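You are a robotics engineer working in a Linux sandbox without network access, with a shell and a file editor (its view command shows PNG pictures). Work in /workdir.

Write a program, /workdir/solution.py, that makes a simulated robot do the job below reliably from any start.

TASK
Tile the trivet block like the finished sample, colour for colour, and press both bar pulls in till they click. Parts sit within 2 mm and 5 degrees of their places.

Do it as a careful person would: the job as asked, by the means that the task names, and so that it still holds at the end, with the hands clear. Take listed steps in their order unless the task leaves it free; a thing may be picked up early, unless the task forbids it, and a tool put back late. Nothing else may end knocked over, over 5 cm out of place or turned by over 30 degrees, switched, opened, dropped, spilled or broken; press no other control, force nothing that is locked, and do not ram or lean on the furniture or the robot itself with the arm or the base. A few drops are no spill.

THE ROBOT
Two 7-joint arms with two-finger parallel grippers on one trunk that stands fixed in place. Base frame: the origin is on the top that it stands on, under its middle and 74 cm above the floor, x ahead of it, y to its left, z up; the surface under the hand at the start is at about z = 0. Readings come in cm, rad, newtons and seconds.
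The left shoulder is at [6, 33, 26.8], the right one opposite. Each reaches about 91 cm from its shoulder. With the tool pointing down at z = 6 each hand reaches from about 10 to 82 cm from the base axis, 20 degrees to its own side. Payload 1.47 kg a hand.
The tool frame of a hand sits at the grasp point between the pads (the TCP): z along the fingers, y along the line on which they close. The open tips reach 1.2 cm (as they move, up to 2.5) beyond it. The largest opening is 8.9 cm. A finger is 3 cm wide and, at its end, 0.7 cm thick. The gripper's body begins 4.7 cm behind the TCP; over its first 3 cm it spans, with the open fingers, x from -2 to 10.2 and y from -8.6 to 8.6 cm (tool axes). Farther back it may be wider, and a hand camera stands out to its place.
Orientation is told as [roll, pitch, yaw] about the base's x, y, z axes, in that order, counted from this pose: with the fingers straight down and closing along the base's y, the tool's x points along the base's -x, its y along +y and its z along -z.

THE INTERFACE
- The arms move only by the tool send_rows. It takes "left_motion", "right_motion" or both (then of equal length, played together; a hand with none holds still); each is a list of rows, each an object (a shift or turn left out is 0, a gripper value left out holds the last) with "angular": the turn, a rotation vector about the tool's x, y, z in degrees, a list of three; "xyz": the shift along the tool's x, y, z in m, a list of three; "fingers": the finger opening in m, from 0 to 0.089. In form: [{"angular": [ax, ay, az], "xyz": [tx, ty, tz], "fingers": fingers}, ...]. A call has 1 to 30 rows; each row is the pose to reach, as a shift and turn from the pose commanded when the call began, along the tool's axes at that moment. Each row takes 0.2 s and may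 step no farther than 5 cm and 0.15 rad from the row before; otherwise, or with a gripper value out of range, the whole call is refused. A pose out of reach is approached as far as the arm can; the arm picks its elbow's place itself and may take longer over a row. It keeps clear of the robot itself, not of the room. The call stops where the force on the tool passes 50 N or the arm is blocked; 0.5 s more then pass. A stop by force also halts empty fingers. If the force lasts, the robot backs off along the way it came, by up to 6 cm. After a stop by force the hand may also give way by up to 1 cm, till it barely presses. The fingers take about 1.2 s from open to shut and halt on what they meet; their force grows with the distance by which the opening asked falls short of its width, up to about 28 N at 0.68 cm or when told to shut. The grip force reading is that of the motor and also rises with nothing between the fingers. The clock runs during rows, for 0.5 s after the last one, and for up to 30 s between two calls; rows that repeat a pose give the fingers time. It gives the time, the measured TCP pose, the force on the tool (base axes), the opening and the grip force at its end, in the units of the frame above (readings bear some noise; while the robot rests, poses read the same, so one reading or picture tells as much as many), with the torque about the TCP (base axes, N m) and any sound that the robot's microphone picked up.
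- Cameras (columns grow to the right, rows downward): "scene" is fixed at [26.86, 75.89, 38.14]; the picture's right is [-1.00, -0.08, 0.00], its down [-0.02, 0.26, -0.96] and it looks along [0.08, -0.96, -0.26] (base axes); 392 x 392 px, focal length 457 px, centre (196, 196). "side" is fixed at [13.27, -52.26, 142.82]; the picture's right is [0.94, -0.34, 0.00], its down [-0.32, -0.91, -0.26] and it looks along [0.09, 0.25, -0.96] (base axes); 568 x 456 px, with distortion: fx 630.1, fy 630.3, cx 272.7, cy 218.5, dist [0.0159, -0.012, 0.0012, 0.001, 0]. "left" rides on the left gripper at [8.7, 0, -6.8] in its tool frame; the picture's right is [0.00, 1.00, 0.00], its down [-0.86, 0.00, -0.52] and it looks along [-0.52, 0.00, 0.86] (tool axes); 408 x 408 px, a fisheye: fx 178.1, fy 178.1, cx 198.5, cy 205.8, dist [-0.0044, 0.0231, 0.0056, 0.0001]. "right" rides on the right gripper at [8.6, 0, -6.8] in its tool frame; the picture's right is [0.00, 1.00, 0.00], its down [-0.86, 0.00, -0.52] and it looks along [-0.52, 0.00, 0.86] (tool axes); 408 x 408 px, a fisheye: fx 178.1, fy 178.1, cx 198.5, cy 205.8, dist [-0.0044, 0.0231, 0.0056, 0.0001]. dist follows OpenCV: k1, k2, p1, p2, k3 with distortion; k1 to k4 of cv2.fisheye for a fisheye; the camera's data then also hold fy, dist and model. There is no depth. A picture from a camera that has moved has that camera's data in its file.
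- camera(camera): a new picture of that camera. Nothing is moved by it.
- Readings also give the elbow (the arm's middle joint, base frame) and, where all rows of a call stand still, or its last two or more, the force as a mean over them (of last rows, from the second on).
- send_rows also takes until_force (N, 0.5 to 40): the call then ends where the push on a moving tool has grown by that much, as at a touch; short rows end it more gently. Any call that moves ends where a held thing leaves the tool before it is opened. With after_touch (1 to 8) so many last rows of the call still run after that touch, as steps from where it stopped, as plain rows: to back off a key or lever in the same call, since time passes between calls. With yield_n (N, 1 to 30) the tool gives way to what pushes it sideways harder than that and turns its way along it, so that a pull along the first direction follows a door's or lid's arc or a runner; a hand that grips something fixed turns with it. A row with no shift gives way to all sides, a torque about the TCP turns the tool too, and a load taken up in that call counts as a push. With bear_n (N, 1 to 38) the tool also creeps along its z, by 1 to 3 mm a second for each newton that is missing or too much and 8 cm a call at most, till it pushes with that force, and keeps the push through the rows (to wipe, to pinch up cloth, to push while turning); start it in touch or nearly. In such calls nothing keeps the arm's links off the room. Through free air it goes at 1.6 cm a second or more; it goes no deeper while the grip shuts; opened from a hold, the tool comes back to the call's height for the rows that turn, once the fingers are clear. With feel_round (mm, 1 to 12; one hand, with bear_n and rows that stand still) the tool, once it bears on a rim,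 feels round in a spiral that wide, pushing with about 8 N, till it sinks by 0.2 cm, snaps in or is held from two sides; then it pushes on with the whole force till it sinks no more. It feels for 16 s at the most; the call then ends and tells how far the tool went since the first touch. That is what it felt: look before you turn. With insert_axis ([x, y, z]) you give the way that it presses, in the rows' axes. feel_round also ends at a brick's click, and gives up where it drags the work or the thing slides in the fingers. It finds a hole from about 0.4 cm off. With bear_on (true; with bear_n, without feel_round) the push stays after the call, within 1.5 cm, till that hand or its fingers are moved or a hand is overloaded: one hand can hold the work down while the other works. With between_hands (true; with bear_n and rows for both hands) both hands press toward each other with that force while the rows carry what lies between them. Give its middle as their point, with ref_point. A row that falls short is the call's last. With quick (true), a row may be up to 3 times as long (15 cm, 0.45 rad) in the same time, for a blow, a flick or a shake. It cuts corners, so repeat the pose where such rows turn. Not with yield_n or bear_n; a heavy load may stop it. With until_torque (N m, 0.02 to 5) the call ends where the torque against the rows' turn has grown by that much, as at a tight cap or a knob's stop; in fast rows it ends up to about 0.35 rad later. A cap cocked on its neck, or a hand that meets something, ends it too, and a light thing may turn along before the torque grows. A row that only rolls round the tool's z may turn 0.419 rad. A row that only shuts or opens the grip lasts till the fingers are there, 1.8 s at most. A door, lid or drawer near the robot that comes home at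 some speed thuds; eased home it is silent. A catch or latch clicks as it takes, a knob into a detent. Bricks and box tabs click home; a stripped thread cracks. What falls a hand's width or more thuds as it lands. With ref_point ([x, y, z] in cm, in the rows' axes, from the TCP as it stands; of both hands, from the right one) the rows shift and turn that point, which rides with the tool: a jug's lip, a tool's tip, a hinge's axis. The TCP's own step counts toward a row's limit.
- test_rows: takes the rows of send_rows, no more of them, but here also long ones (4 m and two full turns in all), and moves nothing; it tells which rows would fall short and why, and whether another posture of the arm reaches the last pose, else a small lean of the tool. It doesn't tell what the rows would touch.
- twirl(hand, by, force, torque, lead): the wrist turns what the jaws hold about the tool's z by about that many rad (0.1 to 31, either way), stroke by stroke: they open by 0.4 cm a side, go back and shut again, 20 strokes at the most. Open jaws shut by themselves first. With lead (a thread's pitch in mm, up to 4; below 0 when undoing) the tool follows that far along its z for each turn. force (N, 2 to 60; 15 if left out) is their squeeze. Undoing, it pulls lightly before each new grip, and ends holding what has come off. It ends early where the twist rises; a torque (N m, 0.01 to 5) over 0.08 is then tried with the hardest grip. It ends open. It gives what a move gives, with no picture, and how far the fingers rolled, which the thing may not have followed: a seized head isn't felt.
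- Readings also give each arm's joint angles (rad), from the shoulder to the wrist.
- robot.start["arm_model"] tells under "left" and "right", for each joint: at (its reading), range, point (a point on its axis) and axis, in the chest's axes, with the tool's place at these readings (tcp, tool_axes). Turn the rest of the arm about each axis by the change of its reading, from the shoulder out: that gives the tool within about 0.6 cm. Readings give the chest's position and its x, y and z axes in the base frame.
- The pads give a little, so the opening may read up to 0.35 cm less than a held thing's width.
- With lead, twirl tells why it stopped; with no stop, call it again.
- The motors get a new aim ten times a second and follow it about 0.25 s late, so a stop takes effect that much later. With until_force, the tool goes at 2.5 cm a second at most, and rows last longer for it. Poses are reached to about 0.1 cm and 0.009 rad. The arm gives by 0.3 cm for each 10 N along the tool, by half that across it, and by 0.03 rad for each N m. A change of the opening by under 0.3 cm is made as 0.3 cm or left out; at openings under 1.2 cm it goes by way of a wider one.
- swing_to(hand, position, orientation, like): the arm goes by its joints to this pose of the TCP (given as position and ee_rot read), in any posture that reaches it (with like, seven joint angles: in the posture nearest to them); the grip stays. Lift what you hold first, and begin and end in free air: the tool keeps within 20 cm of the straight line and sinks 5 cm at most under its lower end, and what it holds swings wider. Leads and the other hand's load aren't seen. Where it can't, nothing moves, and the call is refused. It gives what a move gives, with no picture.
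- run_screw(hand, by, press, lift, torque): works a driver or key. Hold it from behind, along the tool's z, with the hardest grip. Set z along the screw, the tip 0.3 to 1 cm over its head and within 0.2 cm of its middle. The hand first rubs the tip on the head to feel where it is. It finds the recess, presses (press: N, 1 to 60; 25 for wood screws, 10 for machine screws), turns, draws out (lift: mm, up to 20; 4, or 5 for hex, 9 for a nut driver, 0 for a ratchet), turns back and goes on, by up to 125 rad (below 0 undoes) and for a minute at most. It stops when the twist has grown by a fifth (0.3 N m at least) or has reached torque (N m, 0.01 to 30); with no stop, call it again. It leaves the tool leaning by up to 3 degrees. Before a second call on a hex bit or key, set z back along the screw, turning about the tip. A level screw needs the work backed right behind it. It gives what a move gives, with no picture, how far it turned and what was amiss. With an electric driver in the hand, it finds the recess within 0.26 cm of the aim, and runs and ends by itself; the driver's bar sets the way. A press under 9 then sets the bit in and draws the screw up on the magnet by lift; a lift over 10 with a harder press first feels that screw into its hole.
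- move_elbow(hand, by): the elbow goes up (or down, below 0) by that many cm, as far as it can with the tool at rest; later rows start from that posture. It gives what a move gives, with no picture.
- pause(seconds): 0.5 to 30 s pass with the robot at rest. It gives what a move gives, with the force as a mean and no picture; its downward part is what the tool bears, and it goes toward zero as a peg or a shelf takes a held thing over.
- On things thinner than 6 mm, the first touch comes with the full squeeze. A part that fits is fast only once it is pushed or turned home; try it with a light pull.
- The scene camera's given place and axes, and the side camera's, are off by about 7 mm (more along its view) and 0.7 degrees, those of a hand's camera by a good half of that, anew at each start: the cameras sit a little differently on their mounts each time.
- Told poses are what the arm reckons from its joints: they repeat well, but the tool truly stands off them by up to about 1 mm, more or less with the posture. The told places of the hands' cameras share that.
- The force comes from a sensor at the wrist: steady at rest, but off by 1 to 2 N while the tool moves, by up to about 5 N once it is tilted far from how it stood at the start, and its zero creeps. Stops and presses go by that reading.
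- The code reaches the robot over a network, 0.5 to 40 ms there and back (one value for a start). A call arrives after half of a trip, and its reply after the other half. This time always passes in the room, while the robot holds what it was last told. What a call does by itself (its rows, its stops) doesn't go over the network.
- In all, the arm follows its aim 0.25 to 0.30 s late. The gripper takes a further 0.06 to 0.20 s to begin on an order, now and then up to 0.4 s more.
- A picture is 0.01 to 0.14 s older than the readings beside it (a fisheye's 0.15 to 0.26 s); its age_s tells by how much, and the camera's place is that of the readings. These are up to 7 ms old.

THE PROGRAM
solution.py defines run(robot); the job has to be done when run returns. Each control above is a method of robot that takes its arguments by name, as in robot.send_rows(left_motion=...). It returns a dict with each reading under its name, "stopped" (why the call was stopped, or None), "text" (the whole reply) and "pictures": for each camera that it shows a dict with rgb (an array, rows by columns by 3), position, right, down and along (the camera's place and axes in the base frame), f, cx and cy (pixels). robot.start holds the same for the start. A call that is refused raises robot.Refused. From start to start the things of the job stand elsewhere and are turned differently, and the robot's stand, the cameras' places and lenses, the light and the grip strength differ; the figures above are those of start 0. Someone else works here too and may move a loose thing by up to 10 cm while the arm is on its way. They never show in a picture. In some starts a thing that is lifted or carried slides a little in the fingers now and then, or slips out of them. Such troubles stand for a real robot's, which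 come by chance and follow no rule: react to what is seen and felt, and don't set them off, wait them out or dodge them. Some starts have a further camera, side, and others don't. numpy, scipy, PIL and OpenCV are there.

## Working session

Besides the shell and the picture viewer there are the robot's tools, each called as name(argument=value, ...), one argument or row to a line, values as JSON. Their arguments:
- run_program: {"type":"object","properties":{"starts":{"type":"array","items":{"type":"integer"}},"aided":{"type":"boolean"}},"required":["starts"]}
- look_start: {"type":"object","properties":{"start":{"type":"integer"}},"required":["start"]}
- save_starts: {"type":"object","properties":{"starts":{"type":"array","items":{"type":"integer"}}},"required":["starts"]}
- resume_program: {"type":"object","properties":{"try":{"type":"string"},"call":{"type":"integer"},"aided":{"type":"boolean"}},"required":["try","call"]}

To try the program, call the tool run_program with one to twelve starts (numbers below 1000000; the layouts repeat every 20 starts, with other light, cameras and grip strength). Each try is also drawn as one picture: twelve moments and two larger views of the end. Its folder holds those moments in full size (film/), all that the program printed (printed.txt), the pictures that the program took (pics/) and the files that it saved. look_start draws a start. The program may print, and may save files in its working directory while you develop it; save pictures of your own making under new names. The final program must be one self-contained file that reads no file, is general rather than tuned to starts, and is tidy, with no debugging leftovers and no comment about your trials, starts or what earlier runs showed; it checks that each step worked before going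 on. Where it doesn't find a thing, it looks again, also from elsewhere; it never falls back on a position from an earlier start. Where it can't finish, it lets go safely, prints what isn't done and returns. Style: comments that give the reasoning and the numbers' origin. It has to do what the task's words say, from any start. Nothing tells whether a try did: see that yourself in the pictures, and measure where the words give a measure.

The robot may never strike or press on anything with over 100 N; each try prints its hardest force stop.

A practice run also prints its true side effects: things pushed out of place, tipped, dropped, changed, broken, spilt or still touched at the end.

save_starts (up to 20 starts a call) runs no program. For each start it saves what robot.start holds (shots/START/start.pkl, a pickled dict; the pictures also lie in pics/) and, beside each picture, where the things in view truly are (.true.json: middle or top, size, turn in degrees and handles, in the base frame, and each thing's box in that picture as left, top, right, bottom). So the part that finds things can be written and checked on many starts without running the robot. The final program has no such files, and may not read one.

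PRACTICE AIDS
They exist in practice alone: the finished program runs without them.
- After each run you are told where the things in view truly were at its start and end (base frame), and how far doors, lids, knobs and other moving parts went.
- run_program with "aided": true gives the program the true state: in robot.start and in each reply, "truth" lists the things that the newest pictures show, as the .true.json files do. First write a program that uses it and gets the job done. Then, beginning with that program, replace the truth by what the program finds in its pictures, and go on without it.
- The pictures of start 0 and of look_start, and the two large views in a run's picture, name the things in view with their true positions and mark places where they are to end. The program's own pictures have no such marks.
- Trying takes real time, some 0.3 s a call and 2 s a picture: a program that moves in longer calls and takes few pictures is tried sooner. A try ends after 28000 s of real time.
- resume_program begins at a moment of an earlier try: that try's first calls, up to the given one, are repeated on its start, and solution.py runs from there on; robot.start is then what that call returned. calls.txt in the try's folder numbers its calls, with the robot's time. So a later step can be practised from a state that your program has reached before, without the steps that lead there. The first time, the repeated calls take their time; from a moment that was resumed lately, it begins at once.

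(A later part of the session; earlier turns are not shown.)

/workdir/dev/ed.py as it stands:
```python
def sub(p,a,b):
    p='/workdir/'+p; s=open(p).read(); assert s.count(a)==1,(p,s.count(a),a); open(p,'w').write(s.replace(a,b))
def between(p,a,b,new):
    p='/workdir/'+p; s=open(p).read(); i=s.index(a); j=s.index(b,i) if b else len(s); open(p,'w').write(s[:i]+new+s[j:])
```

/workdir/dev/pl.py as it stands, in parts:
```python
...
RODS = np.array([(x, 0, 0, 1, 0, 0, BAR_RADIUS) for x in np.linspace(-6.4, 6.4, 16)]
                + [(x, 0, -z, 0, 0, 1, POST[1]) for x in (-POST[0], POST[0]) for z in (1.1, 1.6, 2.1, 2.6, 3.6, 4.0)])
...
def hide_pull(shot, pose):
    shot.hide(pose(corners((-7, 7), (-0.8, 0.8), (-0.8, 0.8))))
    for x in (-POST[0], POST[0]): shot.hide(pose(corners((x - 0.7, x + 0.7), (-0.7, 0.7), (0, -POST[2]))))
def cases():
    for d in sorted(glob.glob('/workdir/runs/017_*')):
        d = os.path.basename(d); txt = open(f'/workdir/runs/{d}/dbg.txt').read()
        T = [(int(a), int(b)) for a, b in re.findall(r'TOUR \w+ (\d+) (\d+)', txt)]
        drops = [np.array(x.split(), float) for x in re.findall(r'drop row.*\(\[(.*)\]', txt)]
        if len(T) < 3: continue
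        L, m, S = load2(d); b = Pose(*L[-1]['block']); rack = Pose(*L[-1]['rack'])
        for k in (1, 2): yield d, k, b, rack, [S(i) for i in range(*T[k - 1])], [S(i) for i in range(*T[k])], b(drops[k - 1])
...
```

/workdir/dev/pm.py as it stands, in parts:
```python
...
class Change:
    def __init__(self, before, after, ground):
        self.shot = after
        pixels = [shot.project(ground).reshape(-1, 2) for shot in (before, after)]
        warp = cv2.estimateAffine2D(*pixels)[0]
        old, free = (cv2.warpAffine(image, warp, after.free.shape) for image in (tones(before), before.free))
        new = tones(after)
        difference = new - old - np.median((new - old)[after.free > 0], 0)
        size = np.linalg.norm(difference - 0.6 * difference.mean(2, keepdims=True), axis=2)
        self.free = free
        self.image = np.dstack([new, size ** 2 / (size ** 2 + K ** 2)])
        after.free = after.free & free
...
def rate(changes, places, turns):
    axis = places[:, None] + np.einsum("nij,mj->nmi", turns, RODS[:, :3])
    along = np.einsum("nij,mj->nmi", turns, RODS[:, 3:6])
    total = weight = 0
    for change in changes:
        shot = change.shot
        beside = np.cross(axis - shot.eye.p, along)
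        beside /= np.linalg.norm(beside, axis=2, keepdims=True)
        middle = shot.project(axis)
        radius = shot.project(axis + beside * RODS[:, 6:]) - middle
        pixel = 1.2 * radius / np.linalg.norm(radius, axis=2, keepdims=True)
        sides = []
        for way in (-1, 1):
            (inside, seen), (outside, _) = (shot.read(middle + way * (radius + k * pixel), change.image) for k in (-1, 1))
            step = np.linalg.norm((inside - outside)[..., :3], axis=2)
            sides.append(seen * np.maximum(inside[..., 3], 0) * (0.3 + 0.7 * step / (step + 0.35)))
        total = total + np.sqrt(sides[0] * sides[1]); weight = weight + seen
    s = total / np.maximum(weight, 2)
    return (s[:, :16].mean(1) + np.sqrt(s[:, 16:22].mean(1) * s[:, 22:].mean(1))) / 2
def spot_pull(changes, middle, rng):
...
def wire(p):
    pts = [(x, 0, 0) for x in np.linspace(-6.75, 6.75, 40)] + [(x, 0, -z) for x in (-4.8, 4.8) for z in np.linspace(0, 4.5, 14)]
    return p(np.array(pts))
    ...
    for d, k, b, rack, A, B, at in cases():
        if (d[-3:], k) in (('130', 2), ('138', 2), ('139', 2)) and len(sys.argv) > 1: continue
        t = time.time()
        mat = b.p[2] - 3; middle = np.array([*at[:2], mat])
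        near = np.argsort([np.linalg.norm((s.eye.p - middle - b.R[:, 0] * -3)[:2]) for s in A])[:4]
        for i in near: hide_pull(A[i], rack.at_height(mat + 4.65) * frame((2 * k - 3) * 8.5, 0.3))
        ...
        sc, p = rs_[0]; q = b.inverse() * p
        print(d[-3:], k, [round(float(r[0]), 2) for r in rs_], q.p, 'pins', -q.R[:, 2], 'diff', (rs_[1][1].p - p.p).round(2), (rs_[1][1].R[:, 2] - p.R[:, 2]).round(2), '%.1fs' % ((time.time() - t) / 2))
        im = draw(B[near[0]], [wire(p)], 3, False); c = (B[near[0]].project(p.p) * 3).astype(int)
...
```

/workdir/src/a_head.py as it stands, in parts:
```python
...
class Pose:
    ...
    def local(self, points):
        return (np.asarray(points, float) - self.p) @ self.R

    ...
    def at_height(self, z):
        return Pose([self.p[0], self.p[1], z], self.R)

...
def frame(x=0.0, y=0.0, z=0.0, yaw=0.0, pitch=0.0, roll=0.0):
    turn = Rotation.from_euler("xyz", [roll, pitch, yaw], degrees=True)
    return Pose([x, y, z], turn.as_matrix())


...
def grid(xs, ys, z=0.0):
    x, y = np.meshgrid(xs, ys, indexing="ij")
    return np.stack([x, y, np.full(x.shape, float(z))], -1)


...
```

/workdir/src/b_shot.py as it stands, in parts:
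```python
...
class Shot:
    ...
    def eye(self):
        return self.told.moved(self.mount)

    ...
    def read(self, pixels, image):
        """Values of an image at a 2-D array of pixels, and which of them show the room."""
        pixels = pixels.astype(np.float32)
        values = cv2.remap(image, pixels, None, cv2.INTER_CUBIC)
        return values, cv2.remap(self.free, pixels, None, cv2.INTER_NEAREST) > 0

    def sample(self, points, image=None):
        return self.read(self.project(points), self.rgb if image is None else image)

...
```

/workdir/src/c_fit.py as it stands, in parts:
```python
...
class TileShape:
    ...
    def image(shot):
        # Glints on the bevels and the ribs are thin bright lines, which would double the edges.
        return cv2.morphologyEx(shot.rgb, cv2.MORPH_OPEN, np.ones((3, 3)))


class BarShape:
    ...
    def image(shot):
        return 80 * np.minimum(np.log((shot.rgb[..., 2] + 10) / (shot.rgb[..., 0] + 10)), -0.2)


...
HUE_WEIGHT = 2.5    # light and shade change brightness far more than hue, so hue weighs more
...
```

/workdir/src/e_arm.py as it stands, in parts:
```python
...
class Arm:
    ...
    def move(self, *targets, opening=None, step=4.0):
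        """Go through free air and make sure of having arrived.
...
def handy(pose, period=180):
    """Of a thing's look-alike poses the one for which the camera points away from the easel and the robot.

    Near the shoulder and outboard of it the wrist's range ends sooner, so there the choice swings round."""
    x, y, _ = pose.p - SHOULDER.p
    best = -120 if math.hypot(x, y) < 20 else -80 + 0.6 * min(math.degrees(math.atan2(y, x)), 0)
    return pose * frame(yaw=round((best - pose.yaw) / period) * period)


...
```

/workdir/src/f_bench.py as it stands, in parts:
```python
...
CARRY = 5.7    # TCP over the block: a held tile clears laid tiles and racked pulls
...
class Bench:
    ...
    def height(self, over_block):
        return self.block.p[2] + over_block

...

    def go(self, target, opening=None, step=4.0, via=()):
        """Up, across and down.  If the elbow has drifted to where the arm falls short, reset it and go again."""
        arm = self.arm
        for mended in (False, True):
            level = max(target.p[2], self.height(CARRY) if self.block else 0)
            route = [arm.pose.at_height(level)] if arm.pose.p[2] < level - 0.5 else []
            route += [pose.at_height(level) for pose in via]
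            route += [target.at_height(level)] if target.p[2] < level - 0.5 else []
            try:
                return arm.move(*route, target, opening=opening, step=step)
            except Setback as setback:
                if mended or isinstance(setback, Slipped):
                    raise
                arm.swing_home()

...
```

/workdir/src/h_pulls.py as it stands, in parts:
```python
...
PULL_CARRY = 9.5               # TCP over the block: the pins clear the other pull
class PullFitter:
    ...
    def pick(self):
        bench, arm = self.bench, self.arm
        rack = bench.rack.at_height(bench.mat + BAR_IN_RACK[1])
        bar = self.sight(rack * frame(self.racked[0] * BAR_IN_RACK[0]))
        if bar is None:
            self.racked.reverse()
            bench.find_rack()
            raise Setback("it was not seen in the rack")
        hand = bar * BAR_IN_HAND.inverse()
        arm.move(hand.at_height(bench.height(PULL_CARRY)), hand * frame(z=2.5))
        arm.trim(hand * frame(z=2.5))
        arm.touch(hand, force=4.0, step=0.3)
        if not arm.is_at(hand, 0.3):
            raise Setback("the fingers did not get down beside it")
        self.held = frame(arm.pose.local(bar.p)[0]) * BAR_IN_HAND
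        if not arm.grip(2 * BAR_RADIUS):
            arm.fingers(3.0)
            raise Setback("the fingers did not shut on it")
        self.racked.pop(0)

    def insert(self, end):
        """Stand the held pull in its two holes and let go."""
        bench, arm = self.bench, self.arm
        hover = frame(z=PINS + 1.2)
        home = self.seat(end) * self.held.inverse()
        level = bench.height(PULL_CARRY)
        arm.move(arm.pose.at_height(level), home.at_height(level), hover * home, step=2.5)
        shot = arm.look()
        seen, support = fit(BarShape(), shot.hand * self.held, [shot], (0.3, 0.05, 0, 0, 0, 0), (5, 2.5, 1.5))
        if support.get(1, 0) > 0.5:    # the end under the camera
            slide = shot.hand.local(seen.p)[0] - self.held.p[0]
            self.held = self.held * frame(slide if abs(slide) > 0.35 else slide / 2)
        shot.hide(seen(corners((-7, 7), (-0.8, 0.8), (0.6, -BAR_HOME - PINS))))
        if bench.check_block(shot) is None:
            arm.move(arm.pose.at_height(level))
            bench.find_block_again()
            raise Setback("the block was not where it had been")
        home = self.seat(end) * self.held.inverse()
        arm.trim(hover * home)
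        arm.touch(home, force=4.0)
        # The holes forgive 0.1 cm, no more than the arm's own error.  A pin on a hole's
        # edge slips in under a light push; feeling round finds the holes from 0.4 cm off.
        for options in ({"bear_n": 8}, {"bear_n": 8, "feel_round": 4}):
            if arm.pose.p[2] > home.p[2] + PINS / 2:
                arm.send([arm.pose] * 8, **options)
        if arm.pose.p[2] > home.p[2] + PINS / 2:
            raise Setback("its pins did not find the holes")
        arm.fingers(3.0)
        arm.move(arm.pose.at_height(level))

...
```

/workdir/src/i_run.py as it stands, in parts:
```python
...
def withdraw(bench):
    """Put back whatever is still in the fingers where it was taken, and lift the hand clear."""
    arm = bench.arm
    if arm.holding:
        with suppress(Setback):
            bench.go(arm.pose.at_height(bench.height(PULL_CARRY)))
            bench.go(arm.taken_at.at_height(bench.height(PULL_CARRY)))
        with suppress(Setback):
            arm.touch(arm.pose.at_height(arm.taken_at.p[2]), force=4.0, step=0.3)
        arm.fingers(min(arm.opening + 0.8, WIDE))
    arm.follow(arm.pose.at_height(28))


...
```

```bash
cd /workdir && tail -32 runs/019_start140/dbg.txt | cut -c1-170; tail -14 runs/019_start140/calls.txt | cut -c1-250
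```

```text
 433.8    let_go ([ 30.08 -28.49   7.4 ] y-90.0 t0.2) over block 3.58 [-0.1, 0.1, -0.6]
 440.3    feel -0.01
 447.1 doubtful []
 447.1 --- pull -1 call 275
 450.7    bar 54 ([-8.59 14.52  1.65] y0.4 t0.0) guess ([-8.49 13.89  1.65] y0.7 t0.0)
 457.6    bar held ([-0.08  0.   -1.5 ] y0.0 t0.0) 1.20
 462.0    blockcheck [ 0.06 -0.03] 0.00
 464.8    bar touch ([27.52 -9.04  9.61] y-0.0 t0.2) 1.14
 466.9    bear {'bear_n': 8.0} ([27.51 -9.06  8.66] y0.0 t0.2) [-3.7, -1.7, 7.2]
 469.8    inserted ([-0.04  0.   -1.5 ] y0.0 t0.0)
 477.4    feel 0.20
 479.6    bear {'bear_n': 10.0} ([27.53 -8.96 10.23] y-89.5 t0.3) [-3.0, -0.2, 10.0]
 481.7    HEARD ['heard: snap'] 'snap'
 481.7    bear {'bear_n': 16.0} ([27.44 -9.1  10.1 ] y-90.0 t0.2) [-6.2, -0.2, 17.6]
 486.2    feel 0.08
 487.4 --- pull 1 call 296
 490.1    bar 56 ([ 8.48 14.52  1.65] y0.1 t0.0) guess ([ 8.51 14.11  1.65] y0.7 t0.0)
 496.6    bar held ([-0.02  0.   -1.5 ] y0.0 t0.0) 1.16
 501.7    insert raised Setback('the arm does not reach there')
 501.7 PRINT a pull: the arm does not reach there
 504.1    insert raised Setback('the arm does not reach there')
 504.1 PRINT a pull: the arm does not reach there
 506.6    insert raised Setback('the arm does not reach there')
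 506.6 PRINT a pull: the arm does not reach there
 509.0    insert raised Setback('the arm does not reach there')
 509.0 PRINT a pull: the arm does not reach there
 511.5    insert raised Setback('the arm does not reach there')
 511.5 PRINT a pull: the arm does not reach there
 511.5 PRINT Stopping: a pull could not be fitted
 521.3    bar touch ([ 42.01 -30.37   6.97] y-89.5 t0.3) -1.50
 524.2 PRINT Not done: the right pull
 524.2 END calls 322 pics 57 cpu 12.46
309 505.1 s send_rows
310 505.8 s send_rows
311 506.6 s send_rows
312 507.5 s send_rows
313 508.3 s send_rows
314 509.0 s send_rows
315 510.0 s send_rows
316 510.7 s send_rows
317 511.5 s send_rows
318 512.8 s send_rows
319 516.4 s send_rows
320 521.3 s send_rows
321 522.5 s send_rows
322 524.2 s send_rows
```

```bash
cd /workdir/dev && python3 - <<'E'
from ed import *
sub('src/e_arm.py','math.hypot(x, y) < 20 else','math.hypot(x, y) < 25 else')
sub('src/f_bench.py','def go(self, target, opening=None, step=4.0, via=()):','def go(self, target, opening=None, step=4.0, via=(), carry=CARRY):')
sub('src/f_bench.py','self.height(CARRY) if self.block else 0)','self.height(carry) if self.block else 0)')
sub('src/h_pulls.py','''        arm.move(hand.at_height(bench.height(PULL_CARRY)), hand * frame(z=2.5))
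''','''        bench.go(hand * frame(z=2.5), carry=PULL_CARRY)
''')
sub('src/h_pulls.py','''        arm.move(arm.pose.at_height(level), home.at_height(level), hover * home, step=2.5)
''','''        bench.go(hover * home, step=2.5, carry=PULL_CARRY)
''')
sub('src/i_run.py','''            bench.go(arm.pose.at_height(bench.height(PULL_CARRY)))
''','')
E
python3 - <<'E'
s=open('pm.py').read()
s=s.replace('''    return (s[:, :16].mean(1) + np.sqrt(s[:, 16:22].mean(1) * s[:, 22:].mean(1))) / 2''','''    sunk = (ground(axis) + RODS[:, 6] - axis[..., 2]).max(1)
    return (s[:, :16].mean(1) + np.sqrt(s[:, 16:22].mean(1) * s[:, 22:].mean(1))) / 2 - 0.3 * np.maximum(sunk - 0.2, 0)
def ground(points):
    level = np.full(points.shape[:-1], MAT - FL)
    for pose, length, width in TOPS:
        inside = (np.abs(pose.local(points)[..., :2]) < [length / 2 - 0.2, width / 2 - 0.2]).all(-1)
        level = np.where(inside, np.maximum(level, pose.p[2]), level)
    return level
FL = float(os.environ.get('FL', 0.9))''')
s=s.replace("        near = np.argsort","        MAT = mat; TOPS = [(b, 30, 16), (b * frame(z=1), 20.6, 12.8), (rack, 30.2, 1.6)]\n        near = np.argsort")
open('pm.py','w').write(s)
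E
python3 pm.py
```

```text
120 1 [0.51, 0.51] [-9.62  16.441 -3.111] pins [-0.031 -0.162  0.986] diff [-0.02  0.11  0.1 ] [0.   0.02 0.  ] 1.2s
120 2 [0.68, 0.68] [17.416  3.621 -0.433] pins [-0.738  0.671 -0.072] diff [-0.02  0.01  0.07] [-0.  0. -0.] 1.1s
122 1 [0.66, 0.66] [-12.589  11.801  -1.575] pins [ 0.296 -0.954 -0.039] diff [-0.    0.01 -0.05] [-0.    0.   -0.01] 1.1s
122 2 [0.64, 0.64] [ 8.879 10.216 -2.935] pins [0.065 0.732 0.678] diff [-0.   -0.    0.07] [ 0. -0. -0.] 1.1s
126 1 [0.64, 0.64] [-11.064  12.497  -2.749] pins [ 0.017 -0.984  0.179] diff [ 0.    0.   -0.01] [-0.    0.   -0.01] 1.1s
126 2 [0.6, 0.6] [ 8.101 11.125 -0.172] pins [ 0.534 -0.748  0.394] diff [-0.03 -0.02 -0.06] [-0.01 -0.01 -0.03] 1.1s
129 1 [0.52, 0.52] [-8.679 18.662 -3.45 ] pins [-0.006 -0.696  0.718] diff [-0.06  0.01  0.27] [0.   0.01 0.  ] 1.1s
129 2 [0.61, 0.61] [13.489  7.199  1.139] pins [-0.686  0.663 -0.3  ] diff [-0.01  0.01 -0.02] [-0.01  0.   -0.01] 1.1s
130 1 [0.62, 0.62] [-14.145  11.032  -1.672] pins [ 0.306 -0.949 -0.074] diff [-0.02  0.02  0.02] [-0.    0.01 -0.01] 1.3s
130 2 [0.12, 0.12] [ 3.684 24.995  1.411] pins [-0.176  0.717 -0.674] diff [ 1.12  0.15 -0.45] [-0.05 -0.01 -0.06] 1.3s
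137 1 [0.67, 0.67] [-14.462  10.054  -1.735] pins [ 0.558 -0.83  -0.02 ] diff [-0.   -0.    0.01] [-0.  0. -0.] 1.2s
137 2 [0.52, 0.52] [ 9.715  8.859 -1.312] pins [-0.005  0.816 -0.578] diff [-0.01 -0.    0.07] [0.01 0.   0.02] 1.3s
138 1 [0.69, 0.69] [-11.25   -1.381   1.326] pins [-0.941  0.325 -0.097] diff [-0.01  0.    0.01] [-0.    0.    0.01] 1.1s
138 2 [0.16, 0.15] [ 4.932 23.271  2.655] pins [ 0.129  0.791 -0.598] diff [ 0.23 -0.11 -0.8 ] [-0.02  0.11 -0.07] 1.3s
139 1 [0.67, 0.67] [-17.089   8.761  -1.977] pins [ 0.606 -0.795 -0.005] diff [-0.01 -0.   -0.02] [-0.    0.    0.01] 1.1s
139 2 [0.09, 0.09] [ 1.723 24.766  1.064] pins [-0.316  0.547 -0.775] diff [-0.99 -3.95  0.6 ] [-0.2   0.08 -1.4 ] 1.3s
147 1 [0.52, 0.53] [-7.559 16.421 -1.959] pins [ 0.17  -0.129  0.977] diff [ 0.09  0.1  -0.52] [ 0.   -0.01 -0.  ] 1.1s
147 2 [0.57, 0.57] [ 7.977 11.319  1.654] pins [-0.027  0.098 -0.995] diff [ 0.03  0.07 -0.18] [ 0.03 -0.01  0.  ] 1.2s
```

View /workdir/v/a.png

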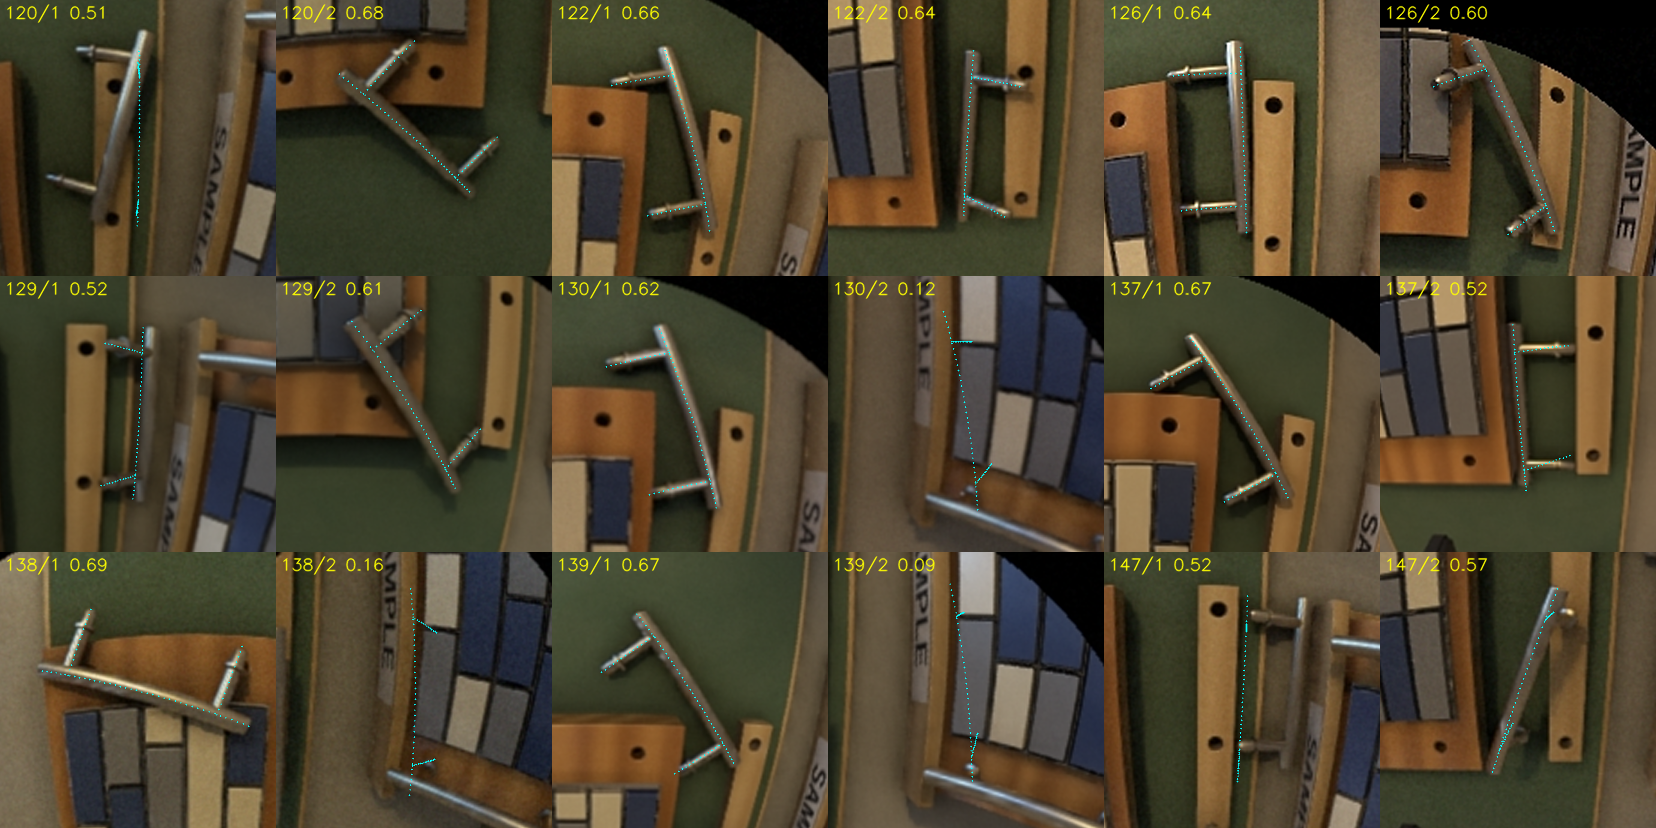

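```bash
cd /workdir/dev && python3 - <<'E'
s=open('pm.py').read()
s=s.replace('''        total = total + np.sqrt(sides[0] * sides[1]); weight = weight + seen
''','''        # a post in line with the bar tells nothing
        up = np.cross(places - shot.eye.p, turns[:, :, 0]); up /= np.linalg.norm(up, axis=1, keepdims=True)
        clear = (RODS[:, 2] == 0) | (np.abs((up * turns[:, :, 2]).sum(1)[:, None] * RODS[:, 2]) > 0.9)
        total = total + clear * np.sqrt(sides[0] * sides[1]); weight = weight + clear * seen
''')
s=s.replace("K = 0.2\n","K = float(os.environ.get('K', 0.2)); EF = float(os.environ.get('EF', 0.3)); ES = float(os.environ.get('ES', 0.35))\n")
s=s.replace("(0.3 + 0.7 * step / (step + 0.35))","(EF + (1 - EF) * step / (step + ES))")
s=s.replace("'%.1fs' % ((time.time() - t) / 2))",")").replace("[round(float(r[0]), 2) for r in rs_], q.p, 'pins', -q.R[:, 2], 'diff', (rs_[1][1].p - p.p).round(2), (rs_[1][1].R[:, 2] - p.R[:, 2]).round(2),","[round(float(r[0]), 2) for r in rs_], q.p.round(1), (-q.R[:, 2]).round(2), '%.1f' % np.abs(wire(rs_[1][1]).mean(0) - wire(p).mean(0)).max(),")
s=s.replace("if (d[-3:], k) in (('130', 2), ('138', 2), ('139', 2)) and len(sys.argv) > 1: continue","if len(sys.argv) > 1 and f'{d[-3:]}/{k}' not in sys.argv[1:]: continue")
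open('pm.py','w').write(s)
E
H="120/1 129/1 147/1 137/2 122/2 147/2"; for v in "0.2 0.3" "0.1 0.1" "0.05 0.0"; do set -- $v; echo K $1 EF $2; K=$1 EF=$2 python3 pm.py $H; cp ../v/a.png ../v/a_$1.png; done; python3 -c "
import cv2,numpy as np
cv2.imwrite('/workdir/v/a.png',np.vstack([cv2.imread(f'/workdir/v/a_{k}.png') for k in ('0.2','0.1','0.05')]))"
```

```text
K 0.2 EF 0.3
120 1 [0.46, 0.46] [-10.9  16.3  -1.8] [-0.02 -1.    0.02] 0.1
122 2 [0.64, 0.64] [ 8.9 10.2 -2.9] [0.06 0.73 0.68] 0.0
129 1 [0.47, 0.46] [-8.7 18.9 -3.3] [-0.   -0.75  0.66] 0.2
137 2 [0.53, 0.53] [ 9.7  8.9 -1.3] [-0.    0.82 -0.57] 0.0
147 1 [0.49, 0.49] [-7.3 16.5 -2.4] [-0.    0.97 -0.25] 0.0
147 2 [0.39, 0.39] [ 8.8 11.   1.4] [ 0.29  0.87 -0.4 ] 0.0
K 0.1 EF 0.1
120 1 [0.49, 0.49] [-10.8  16.5  -1.5] [-0.03 -1.   -0.03] 0.1
122 2 [0.68, 0.68] [ 8.9 10.2 -2.8] [0.06 0.74 0.67] 0.1
129 1 [0.49, 0.49] [-8.6 16.2 -0.5] [-0.03  0.69 -0.72] 0.1
137 2 [0.58, 0.58] [ 9.6  8.8 -1.9] [ 0.01  0.99 -0.16] 0.0
147 1 [0.53, 0.53] [-7.2 16.5 -1.6] [-0.02  0.89 -0.46] 0.0
147 2 [0.41, 0.41] [ 8.8 11.   1.4] [ 0.28  0.87 -0.41] 0.1
K 0.05 EF 0.0
120 1 [0.5, 0.5] [-10.9  16.5  -1.2] [-0.01 -1.   -0.  ] 0.2
122 2 [0.68, 0.68] [ 8.9 10.2 -2.8] [0.09 0.72 0.68] 0.1
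129 1 [0.5, 0.51] [-8.7 16.2 -0.2] [-0.01  0.69 -0.72] 0.3
137 2 [0.6, 0.6] [ 9.6  8.8 -2. ] [ 0.02  0.99 -0.11] 0.1
147 1 [0.54, 0.54] [-7.4 16.5 -1.7] [ 0.02  0.89 -0.45] 0.1
147 2 [0.43, 0.41] [ 9.4 10.9  1.5] [-0.24 -0.38 -0.9 ] 0.2
```

View /workdir/v/a.png

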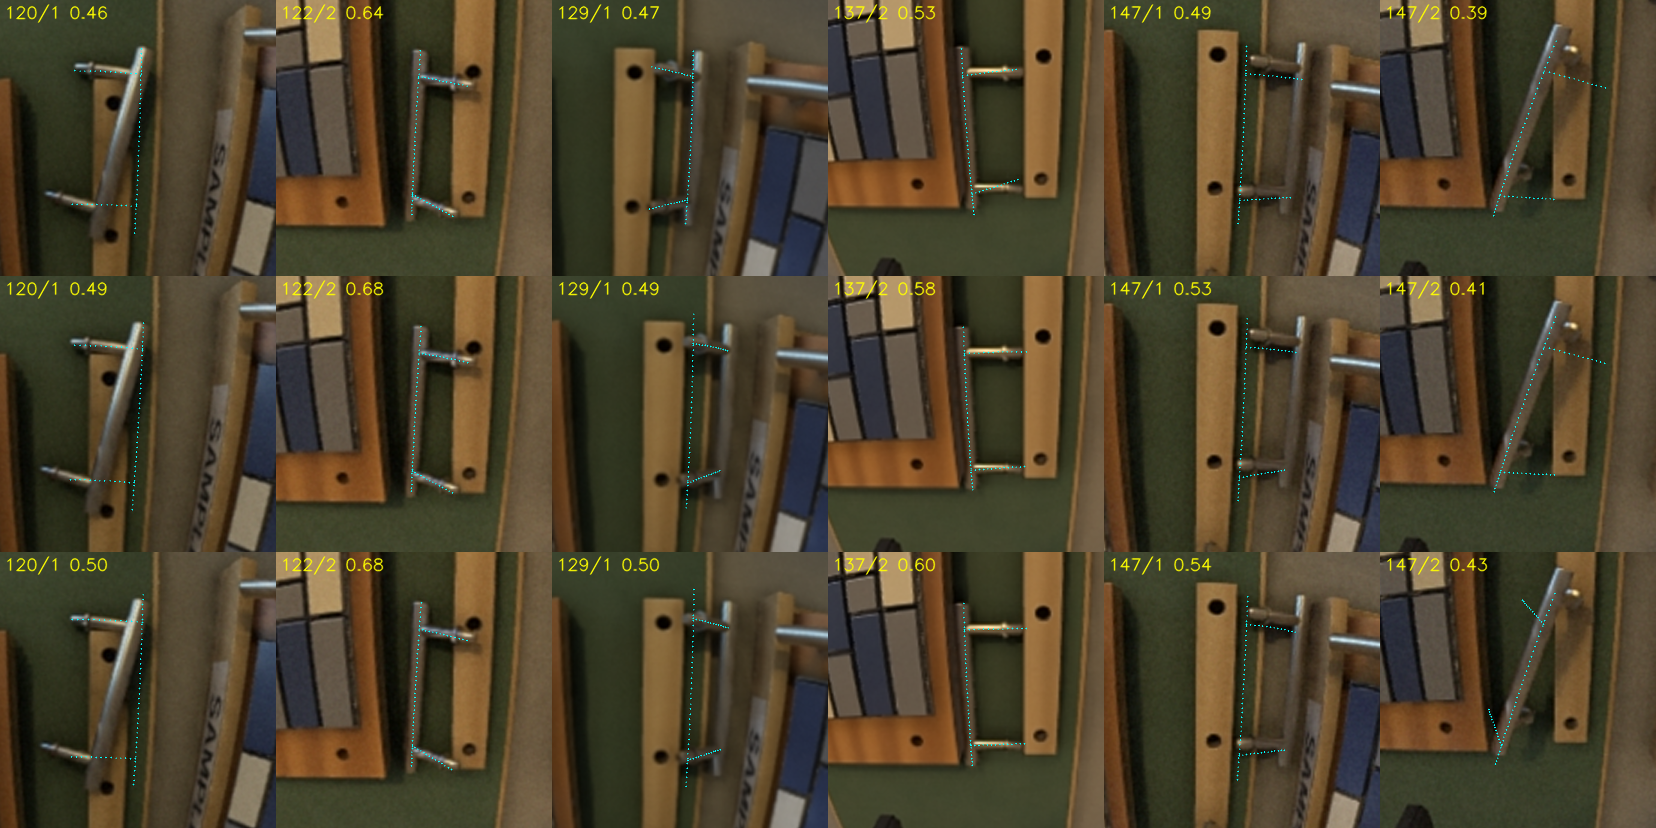

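```bash
cd /workdir/dev && cat > o22.py <<'E'
from pm import *
ims=[]
for d, k, b, rack, A, B, at in cases():
    if f'{d[-3:]}/{k}' not in ('120/1','147/1'): continue
    mat = b.p[2] - 3; middle = np.array([*at[:2], mat])
    near = np.argsort([np.linalg.norm((s.eye.p - middle - b.R[:, 0] * -3)[:2]) for s in A])[:4]
    for i in near: hide_pull(A[i], rack.at_height(mat + 4.65) * frame((2 * k - 3) * 8.5, 0.3))
    ch = [Change(A[i], B[i], grid((-10, 0, 10), (-10, 0, 10), 2) + middle) for i in near]
    st=np.arange(-9,9,0.09); pts=b(grid(st,st)+[-9,15,-2])
    for i,c in zip(near,ch):
        v,seen=c.shot.sample(pts,c.image[...,3].copy())
        g=np.dstack([np.clip(v*255,0,255)]*3); g[~seen]=g[~seen]*[1,.3,.3]+[60,0,0]
        ims.append(np.clip(np.vstack([A[i].sample(pts)[0],B[i].sample(pts)[0],g]),0,255).astype(np.uint8))
cv2.imwrite('/workdir/v/a.png',np.hstack(ims)[...,::-1])
E
python3 o22.py
```

```text
(no output)
```

View /workdir/v/a.png

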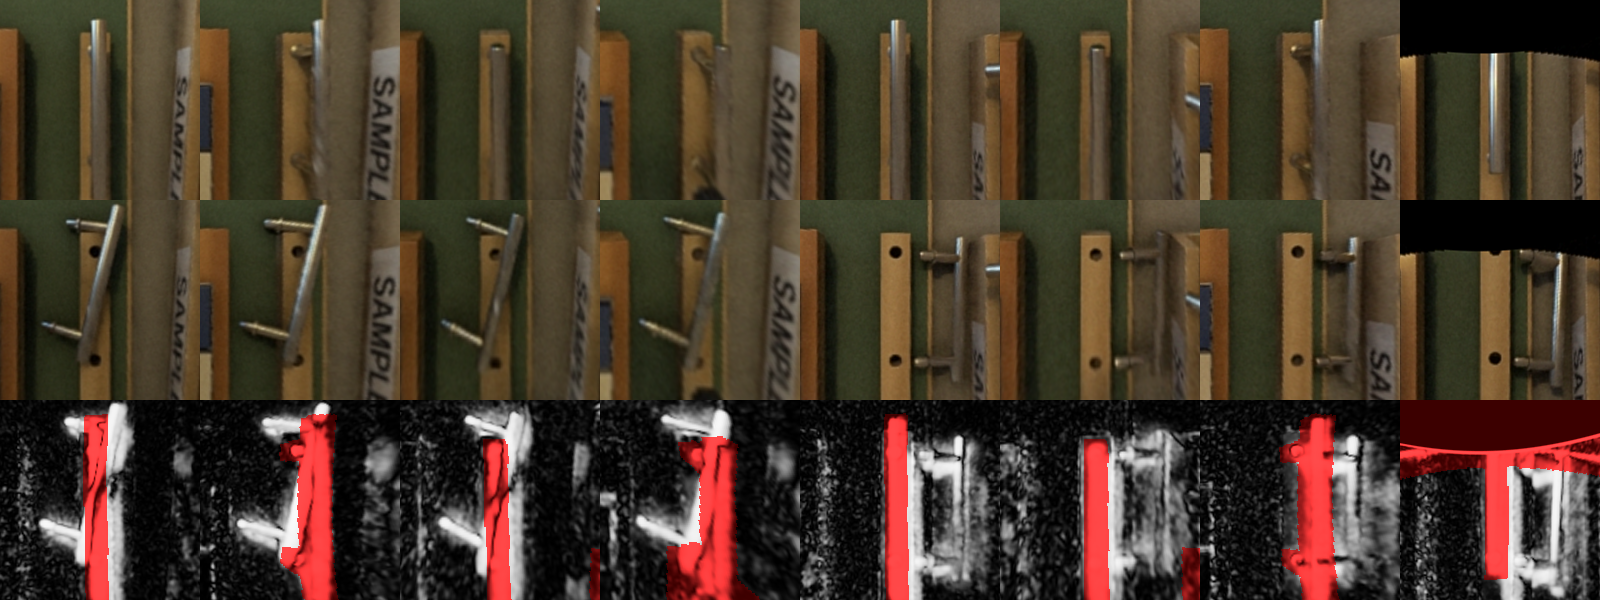

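```bash
cd /workdir/dev && python3 - <<'E'
s=open('pm.py').read()
s=s.replace("self.image = np.dstack([new, size ** 2 / (size ** 2 + K ** 2)])","self.image = np.dstack([difference, size ** 2 / (size ** 2 + K ** 2)]); self.new = new")
a=s.index("            (inside, seen), (outside, _)"); b=s.index("        # a post in line")
s=s[:a]+'''            px = [middle + way * (radius + k * pixel) for k in (-1, 1)]
            (inside, seen), (outside, _) = (shot.read(p, change.image) for p in px)
            step = np.linalg.norm((inside - outside)[..., :3], axis=2)
            step = np.minimum(step, np.linalg.norm(shot.read(px[0], change.new)[0] - shot.read(px[1], change.new)[0], axis=2))
            sides.append(seen * np.maximum(inside[..., 3], 0) * (EF + (1 - EF) * step / (step + ES)))
'''+s[b:]
s=s.replace("for i in near: hide_pull(","for i in near * 1 if int(os.environ.get('HIDE', 1)) else []: hide_pull(")
open('pm.py','w').write(s)
E
H="120/1 129/1 147/1 137/2 122/2 147/2"; i=0; for v in "0.1 0 1 0.2" "0.1 0 0 0.2" "0.01 0.0 0 0.2"; do set -- $v; i=$((i+1)); echo $v; K=$1 EF=$2 HIDE=$3 ES=$4 python3 pm.py $H; cp ../v/a.png ../v/a_$i.png; done; python3 -c "
import cv2,numpy as np
cv2.imwrite('/workdir/v/a.png',np.vstack([cv2.imread(f'/workdir/v/a_{k}.png') for k in (1,2,3)]))"
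```

```text
0.1 0 1 0.2
120 1 [0.5, 0.5] [-10.5  14.8  -1.2] [-0.23 -0.91 -0.35] 0.1
122 2 [0.73, 0.73] [ 8.9 10.2 -2.8] [0.08 0.73 0.68] 0.0
129 1 [0.49, 0.52] [-8.7 16.2 -0.5] [ 0.02  0.69 -0.72] 1.3
137 2 [0.62, 0.62] [ 9.7  8.9 -1.8] [ 0.02  0.98 -0.2 ] 0.0
147 1 [0.57, 0.56] [-7.2 16.5 -1.6] [-0.02  0.89 -0.45] 0.5
147 2 [0.43, 0.43] [ 8.8 11.   1.3] [ 0.29  0.87 -0.4 ] 0.1
0.1 0 0 0.2
120 1 [0.71, 0.71] [-10.6  14.9  -0.9] [-0.2  -0.89 -0.4 ] 0.0
122 2 [0.76, 0.76] [ 8.9 10.2 -2.4] [0.08 0.84 0.53] 0.0
129 1 [0.54, 0.55] [-8.8 15.   0.7] [ 0.02  0.66 -0.75] 0.1
137 2 [0.62, 0.62] [ 9.7  8.9 -1.9] [ 0.02  0.99 -0.17] 0.0
147 1 [0.56, 0.56] [-7.4 16.4 -1.2] [ 0.01  0.89 -0.45] 0.8
147 2 [0.58, 0.58] [ 8.  11.4  1.4] [ 0.17  0.55 -0.82] 0.2
0.01 0.0 0 0.2
120 1 [0.77, 0.77] [-10.6  14.9  -0.9] [-0.2  -0.9  -0.38] 0.1
122 2 [0.8, 0.8] [ 8.9 10.2 -2.4] [0.07 0.88 0.48] 0.1
129 1 [0.59, 0.59] [-8.7 15.1 -0.6] [-0.01  0.88 -0.48] 0.0
137 2 [0.69, 0.69] [ 9.7  8.8 -1.9] [ 0.02  0.99 -0.17] 0.0
147 1 [0.66, 0.66] [-8.1 16.5 -1.5] [-0.01  0.91 -0.42] 0.1
147 2 [0.62, 0.62] [ 7.9 11.4  1.5] [ 0.25  0.79 -0.56] 0.0
```

View /workdir/v/a.png

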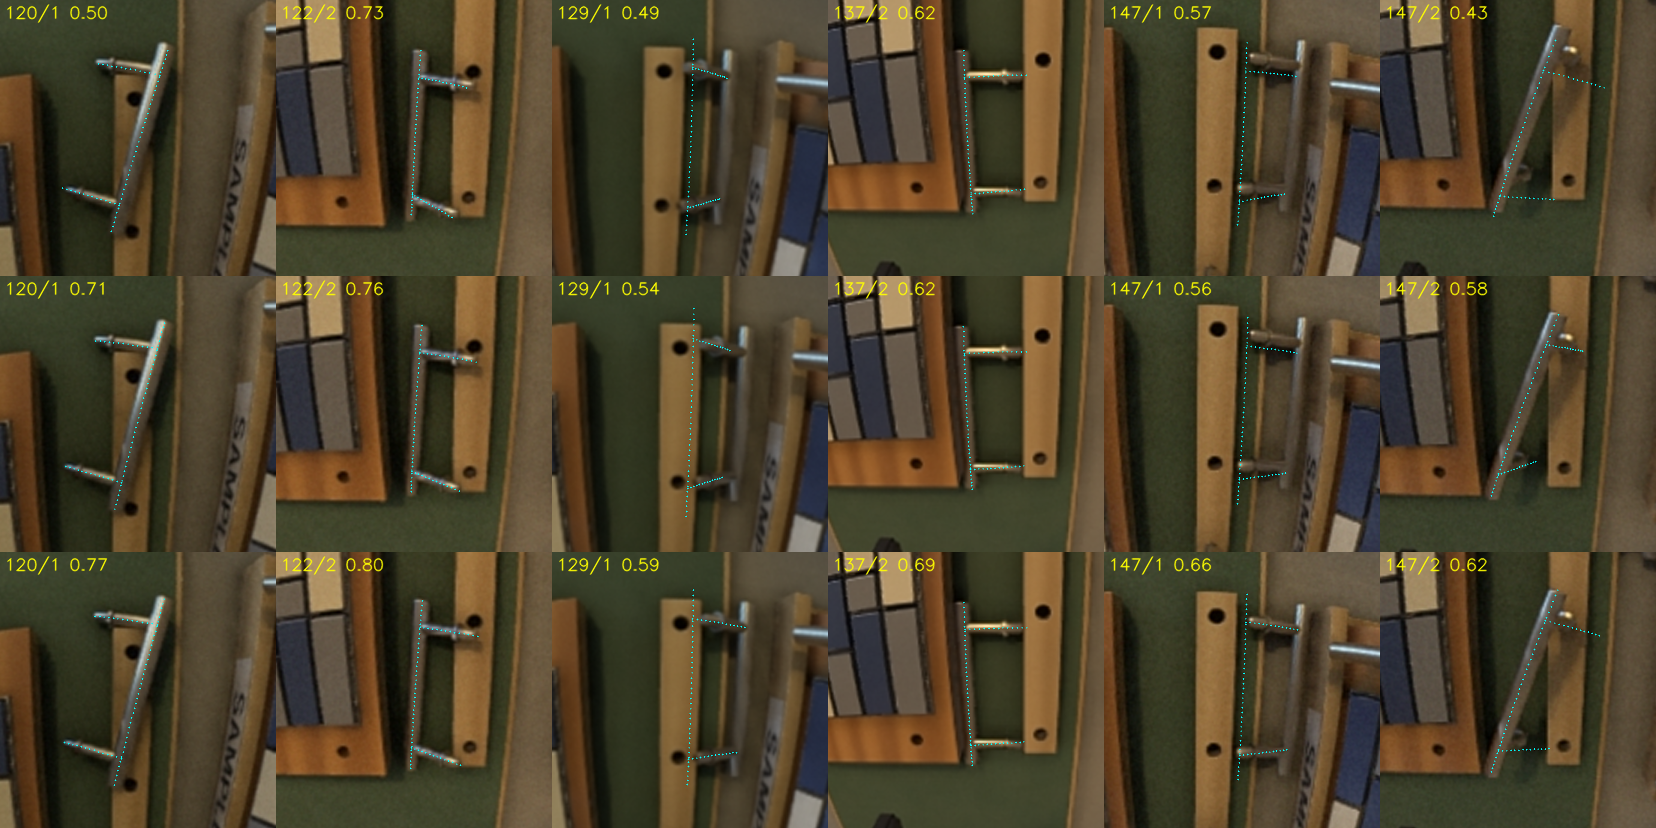

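```bash
cd /workdir/dev && python3 - <<'E'
s=open('pm.py').read()
s=s.replace("self.image = np.dstack([difference, size ** 2 / (size ** 2 + K ** 2)]); self.new = new",
"""red, green, blue = np.moveaxis(new, 2, 0) / HUE_WEIGHT
        steel = np.exp(-np.maximum(green - (red + blue) / 2 - G0, 0) / 0.1 - np.maximum(red - blue - 0.6, 0) / 0.2)
        self.image = np.dstack([difference, steel * size ** 2 / (size ** 2 + K ** 2)]); self.new = new""")
s=s.replace("FL = ","G0 = float(os.environ.get('G0', 0.1)); FL = ")
open('pm.py','w').write(s)
E
export EF=0 HIDE=0 ES=0.2; K=0.05 python3 pm.py
```

```text
120 1 [0.73, 0.73] [-10.5  14.9  -0.8] [-0.21 -0.9  -0.39] 0.0
120 2 [0.78, 0.78] [17.4  3.6 -0.3] [-0.73  0.67 -0.09] 0.0
122 1 [0.77, 0.77] [-12.7  11.7  -1.5] [ 0.29 -0.96 -0.01] 0.0
122 2 [0.79, 0.79] [ 8.9 10.2 -2.3] [0.08 0.87 0.48] 0.1
126 1 [0.77, 0.77] [-11.2  12.3  -2.3] [ 0.04 -1.    0.  ] 0.0
126 2 [0.77, 0.77] [ 8.1 11.2 -0.2] [ 0.53 -0.75  0.4 ] 0.0
129 1 [0.59, 0.59] [-8.6 19.1 -3.3] [-0.02 -0.8   0.6 ] 0.0
129 2 [0.75, 0.75] [13.4  7.2  1.2] [-0.68  0.67 -0.29] 0.0
130 1 [0.78, 0.79] [-14.2  11.   -1.6] [ 0.31 -0.95 -0.04] 0.0
130 2 [0.17, 0.17] [ 8.2 26.   1.1] [0.2  0.68 0.71] 0.8
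137 1 [0.81, 0.81] [-14.5  10.   -1.7] [ 0.55 -0.83 -0.  ] 0.0
137 2 [0.61, 0.61] [ 9.7  8.8 -2.1] [ 0.02  0.99 -0.1 ] 0.1
138 1 [0.77, 0.77] [-11.3  -1.4   1.4] [-0.93  0.34 -0.14] 0.0
138 2 [0.22, 0.24] [ 7.4 27.   1.5] [0.2  0.89 0.41] 7.9
139 1 [0.82, 0.82] [-17.1   8.8  -1.9] [ 0.61 -0.79  0.01] 0.0
139 2 [0.23, 0.23] [ 8.9 14.7  1.1] [-0.02 -0.38 -0.93] 0.1
147 1 [0.62, 0.62] [-8.  20.6 -3.2] [-0.05 -0.95  0.3 ] 0.1
147 2 [0.59, 0.59] [ 8.  11.4  1.6] [ 0.1   0.45 -0.89] 0.0
```

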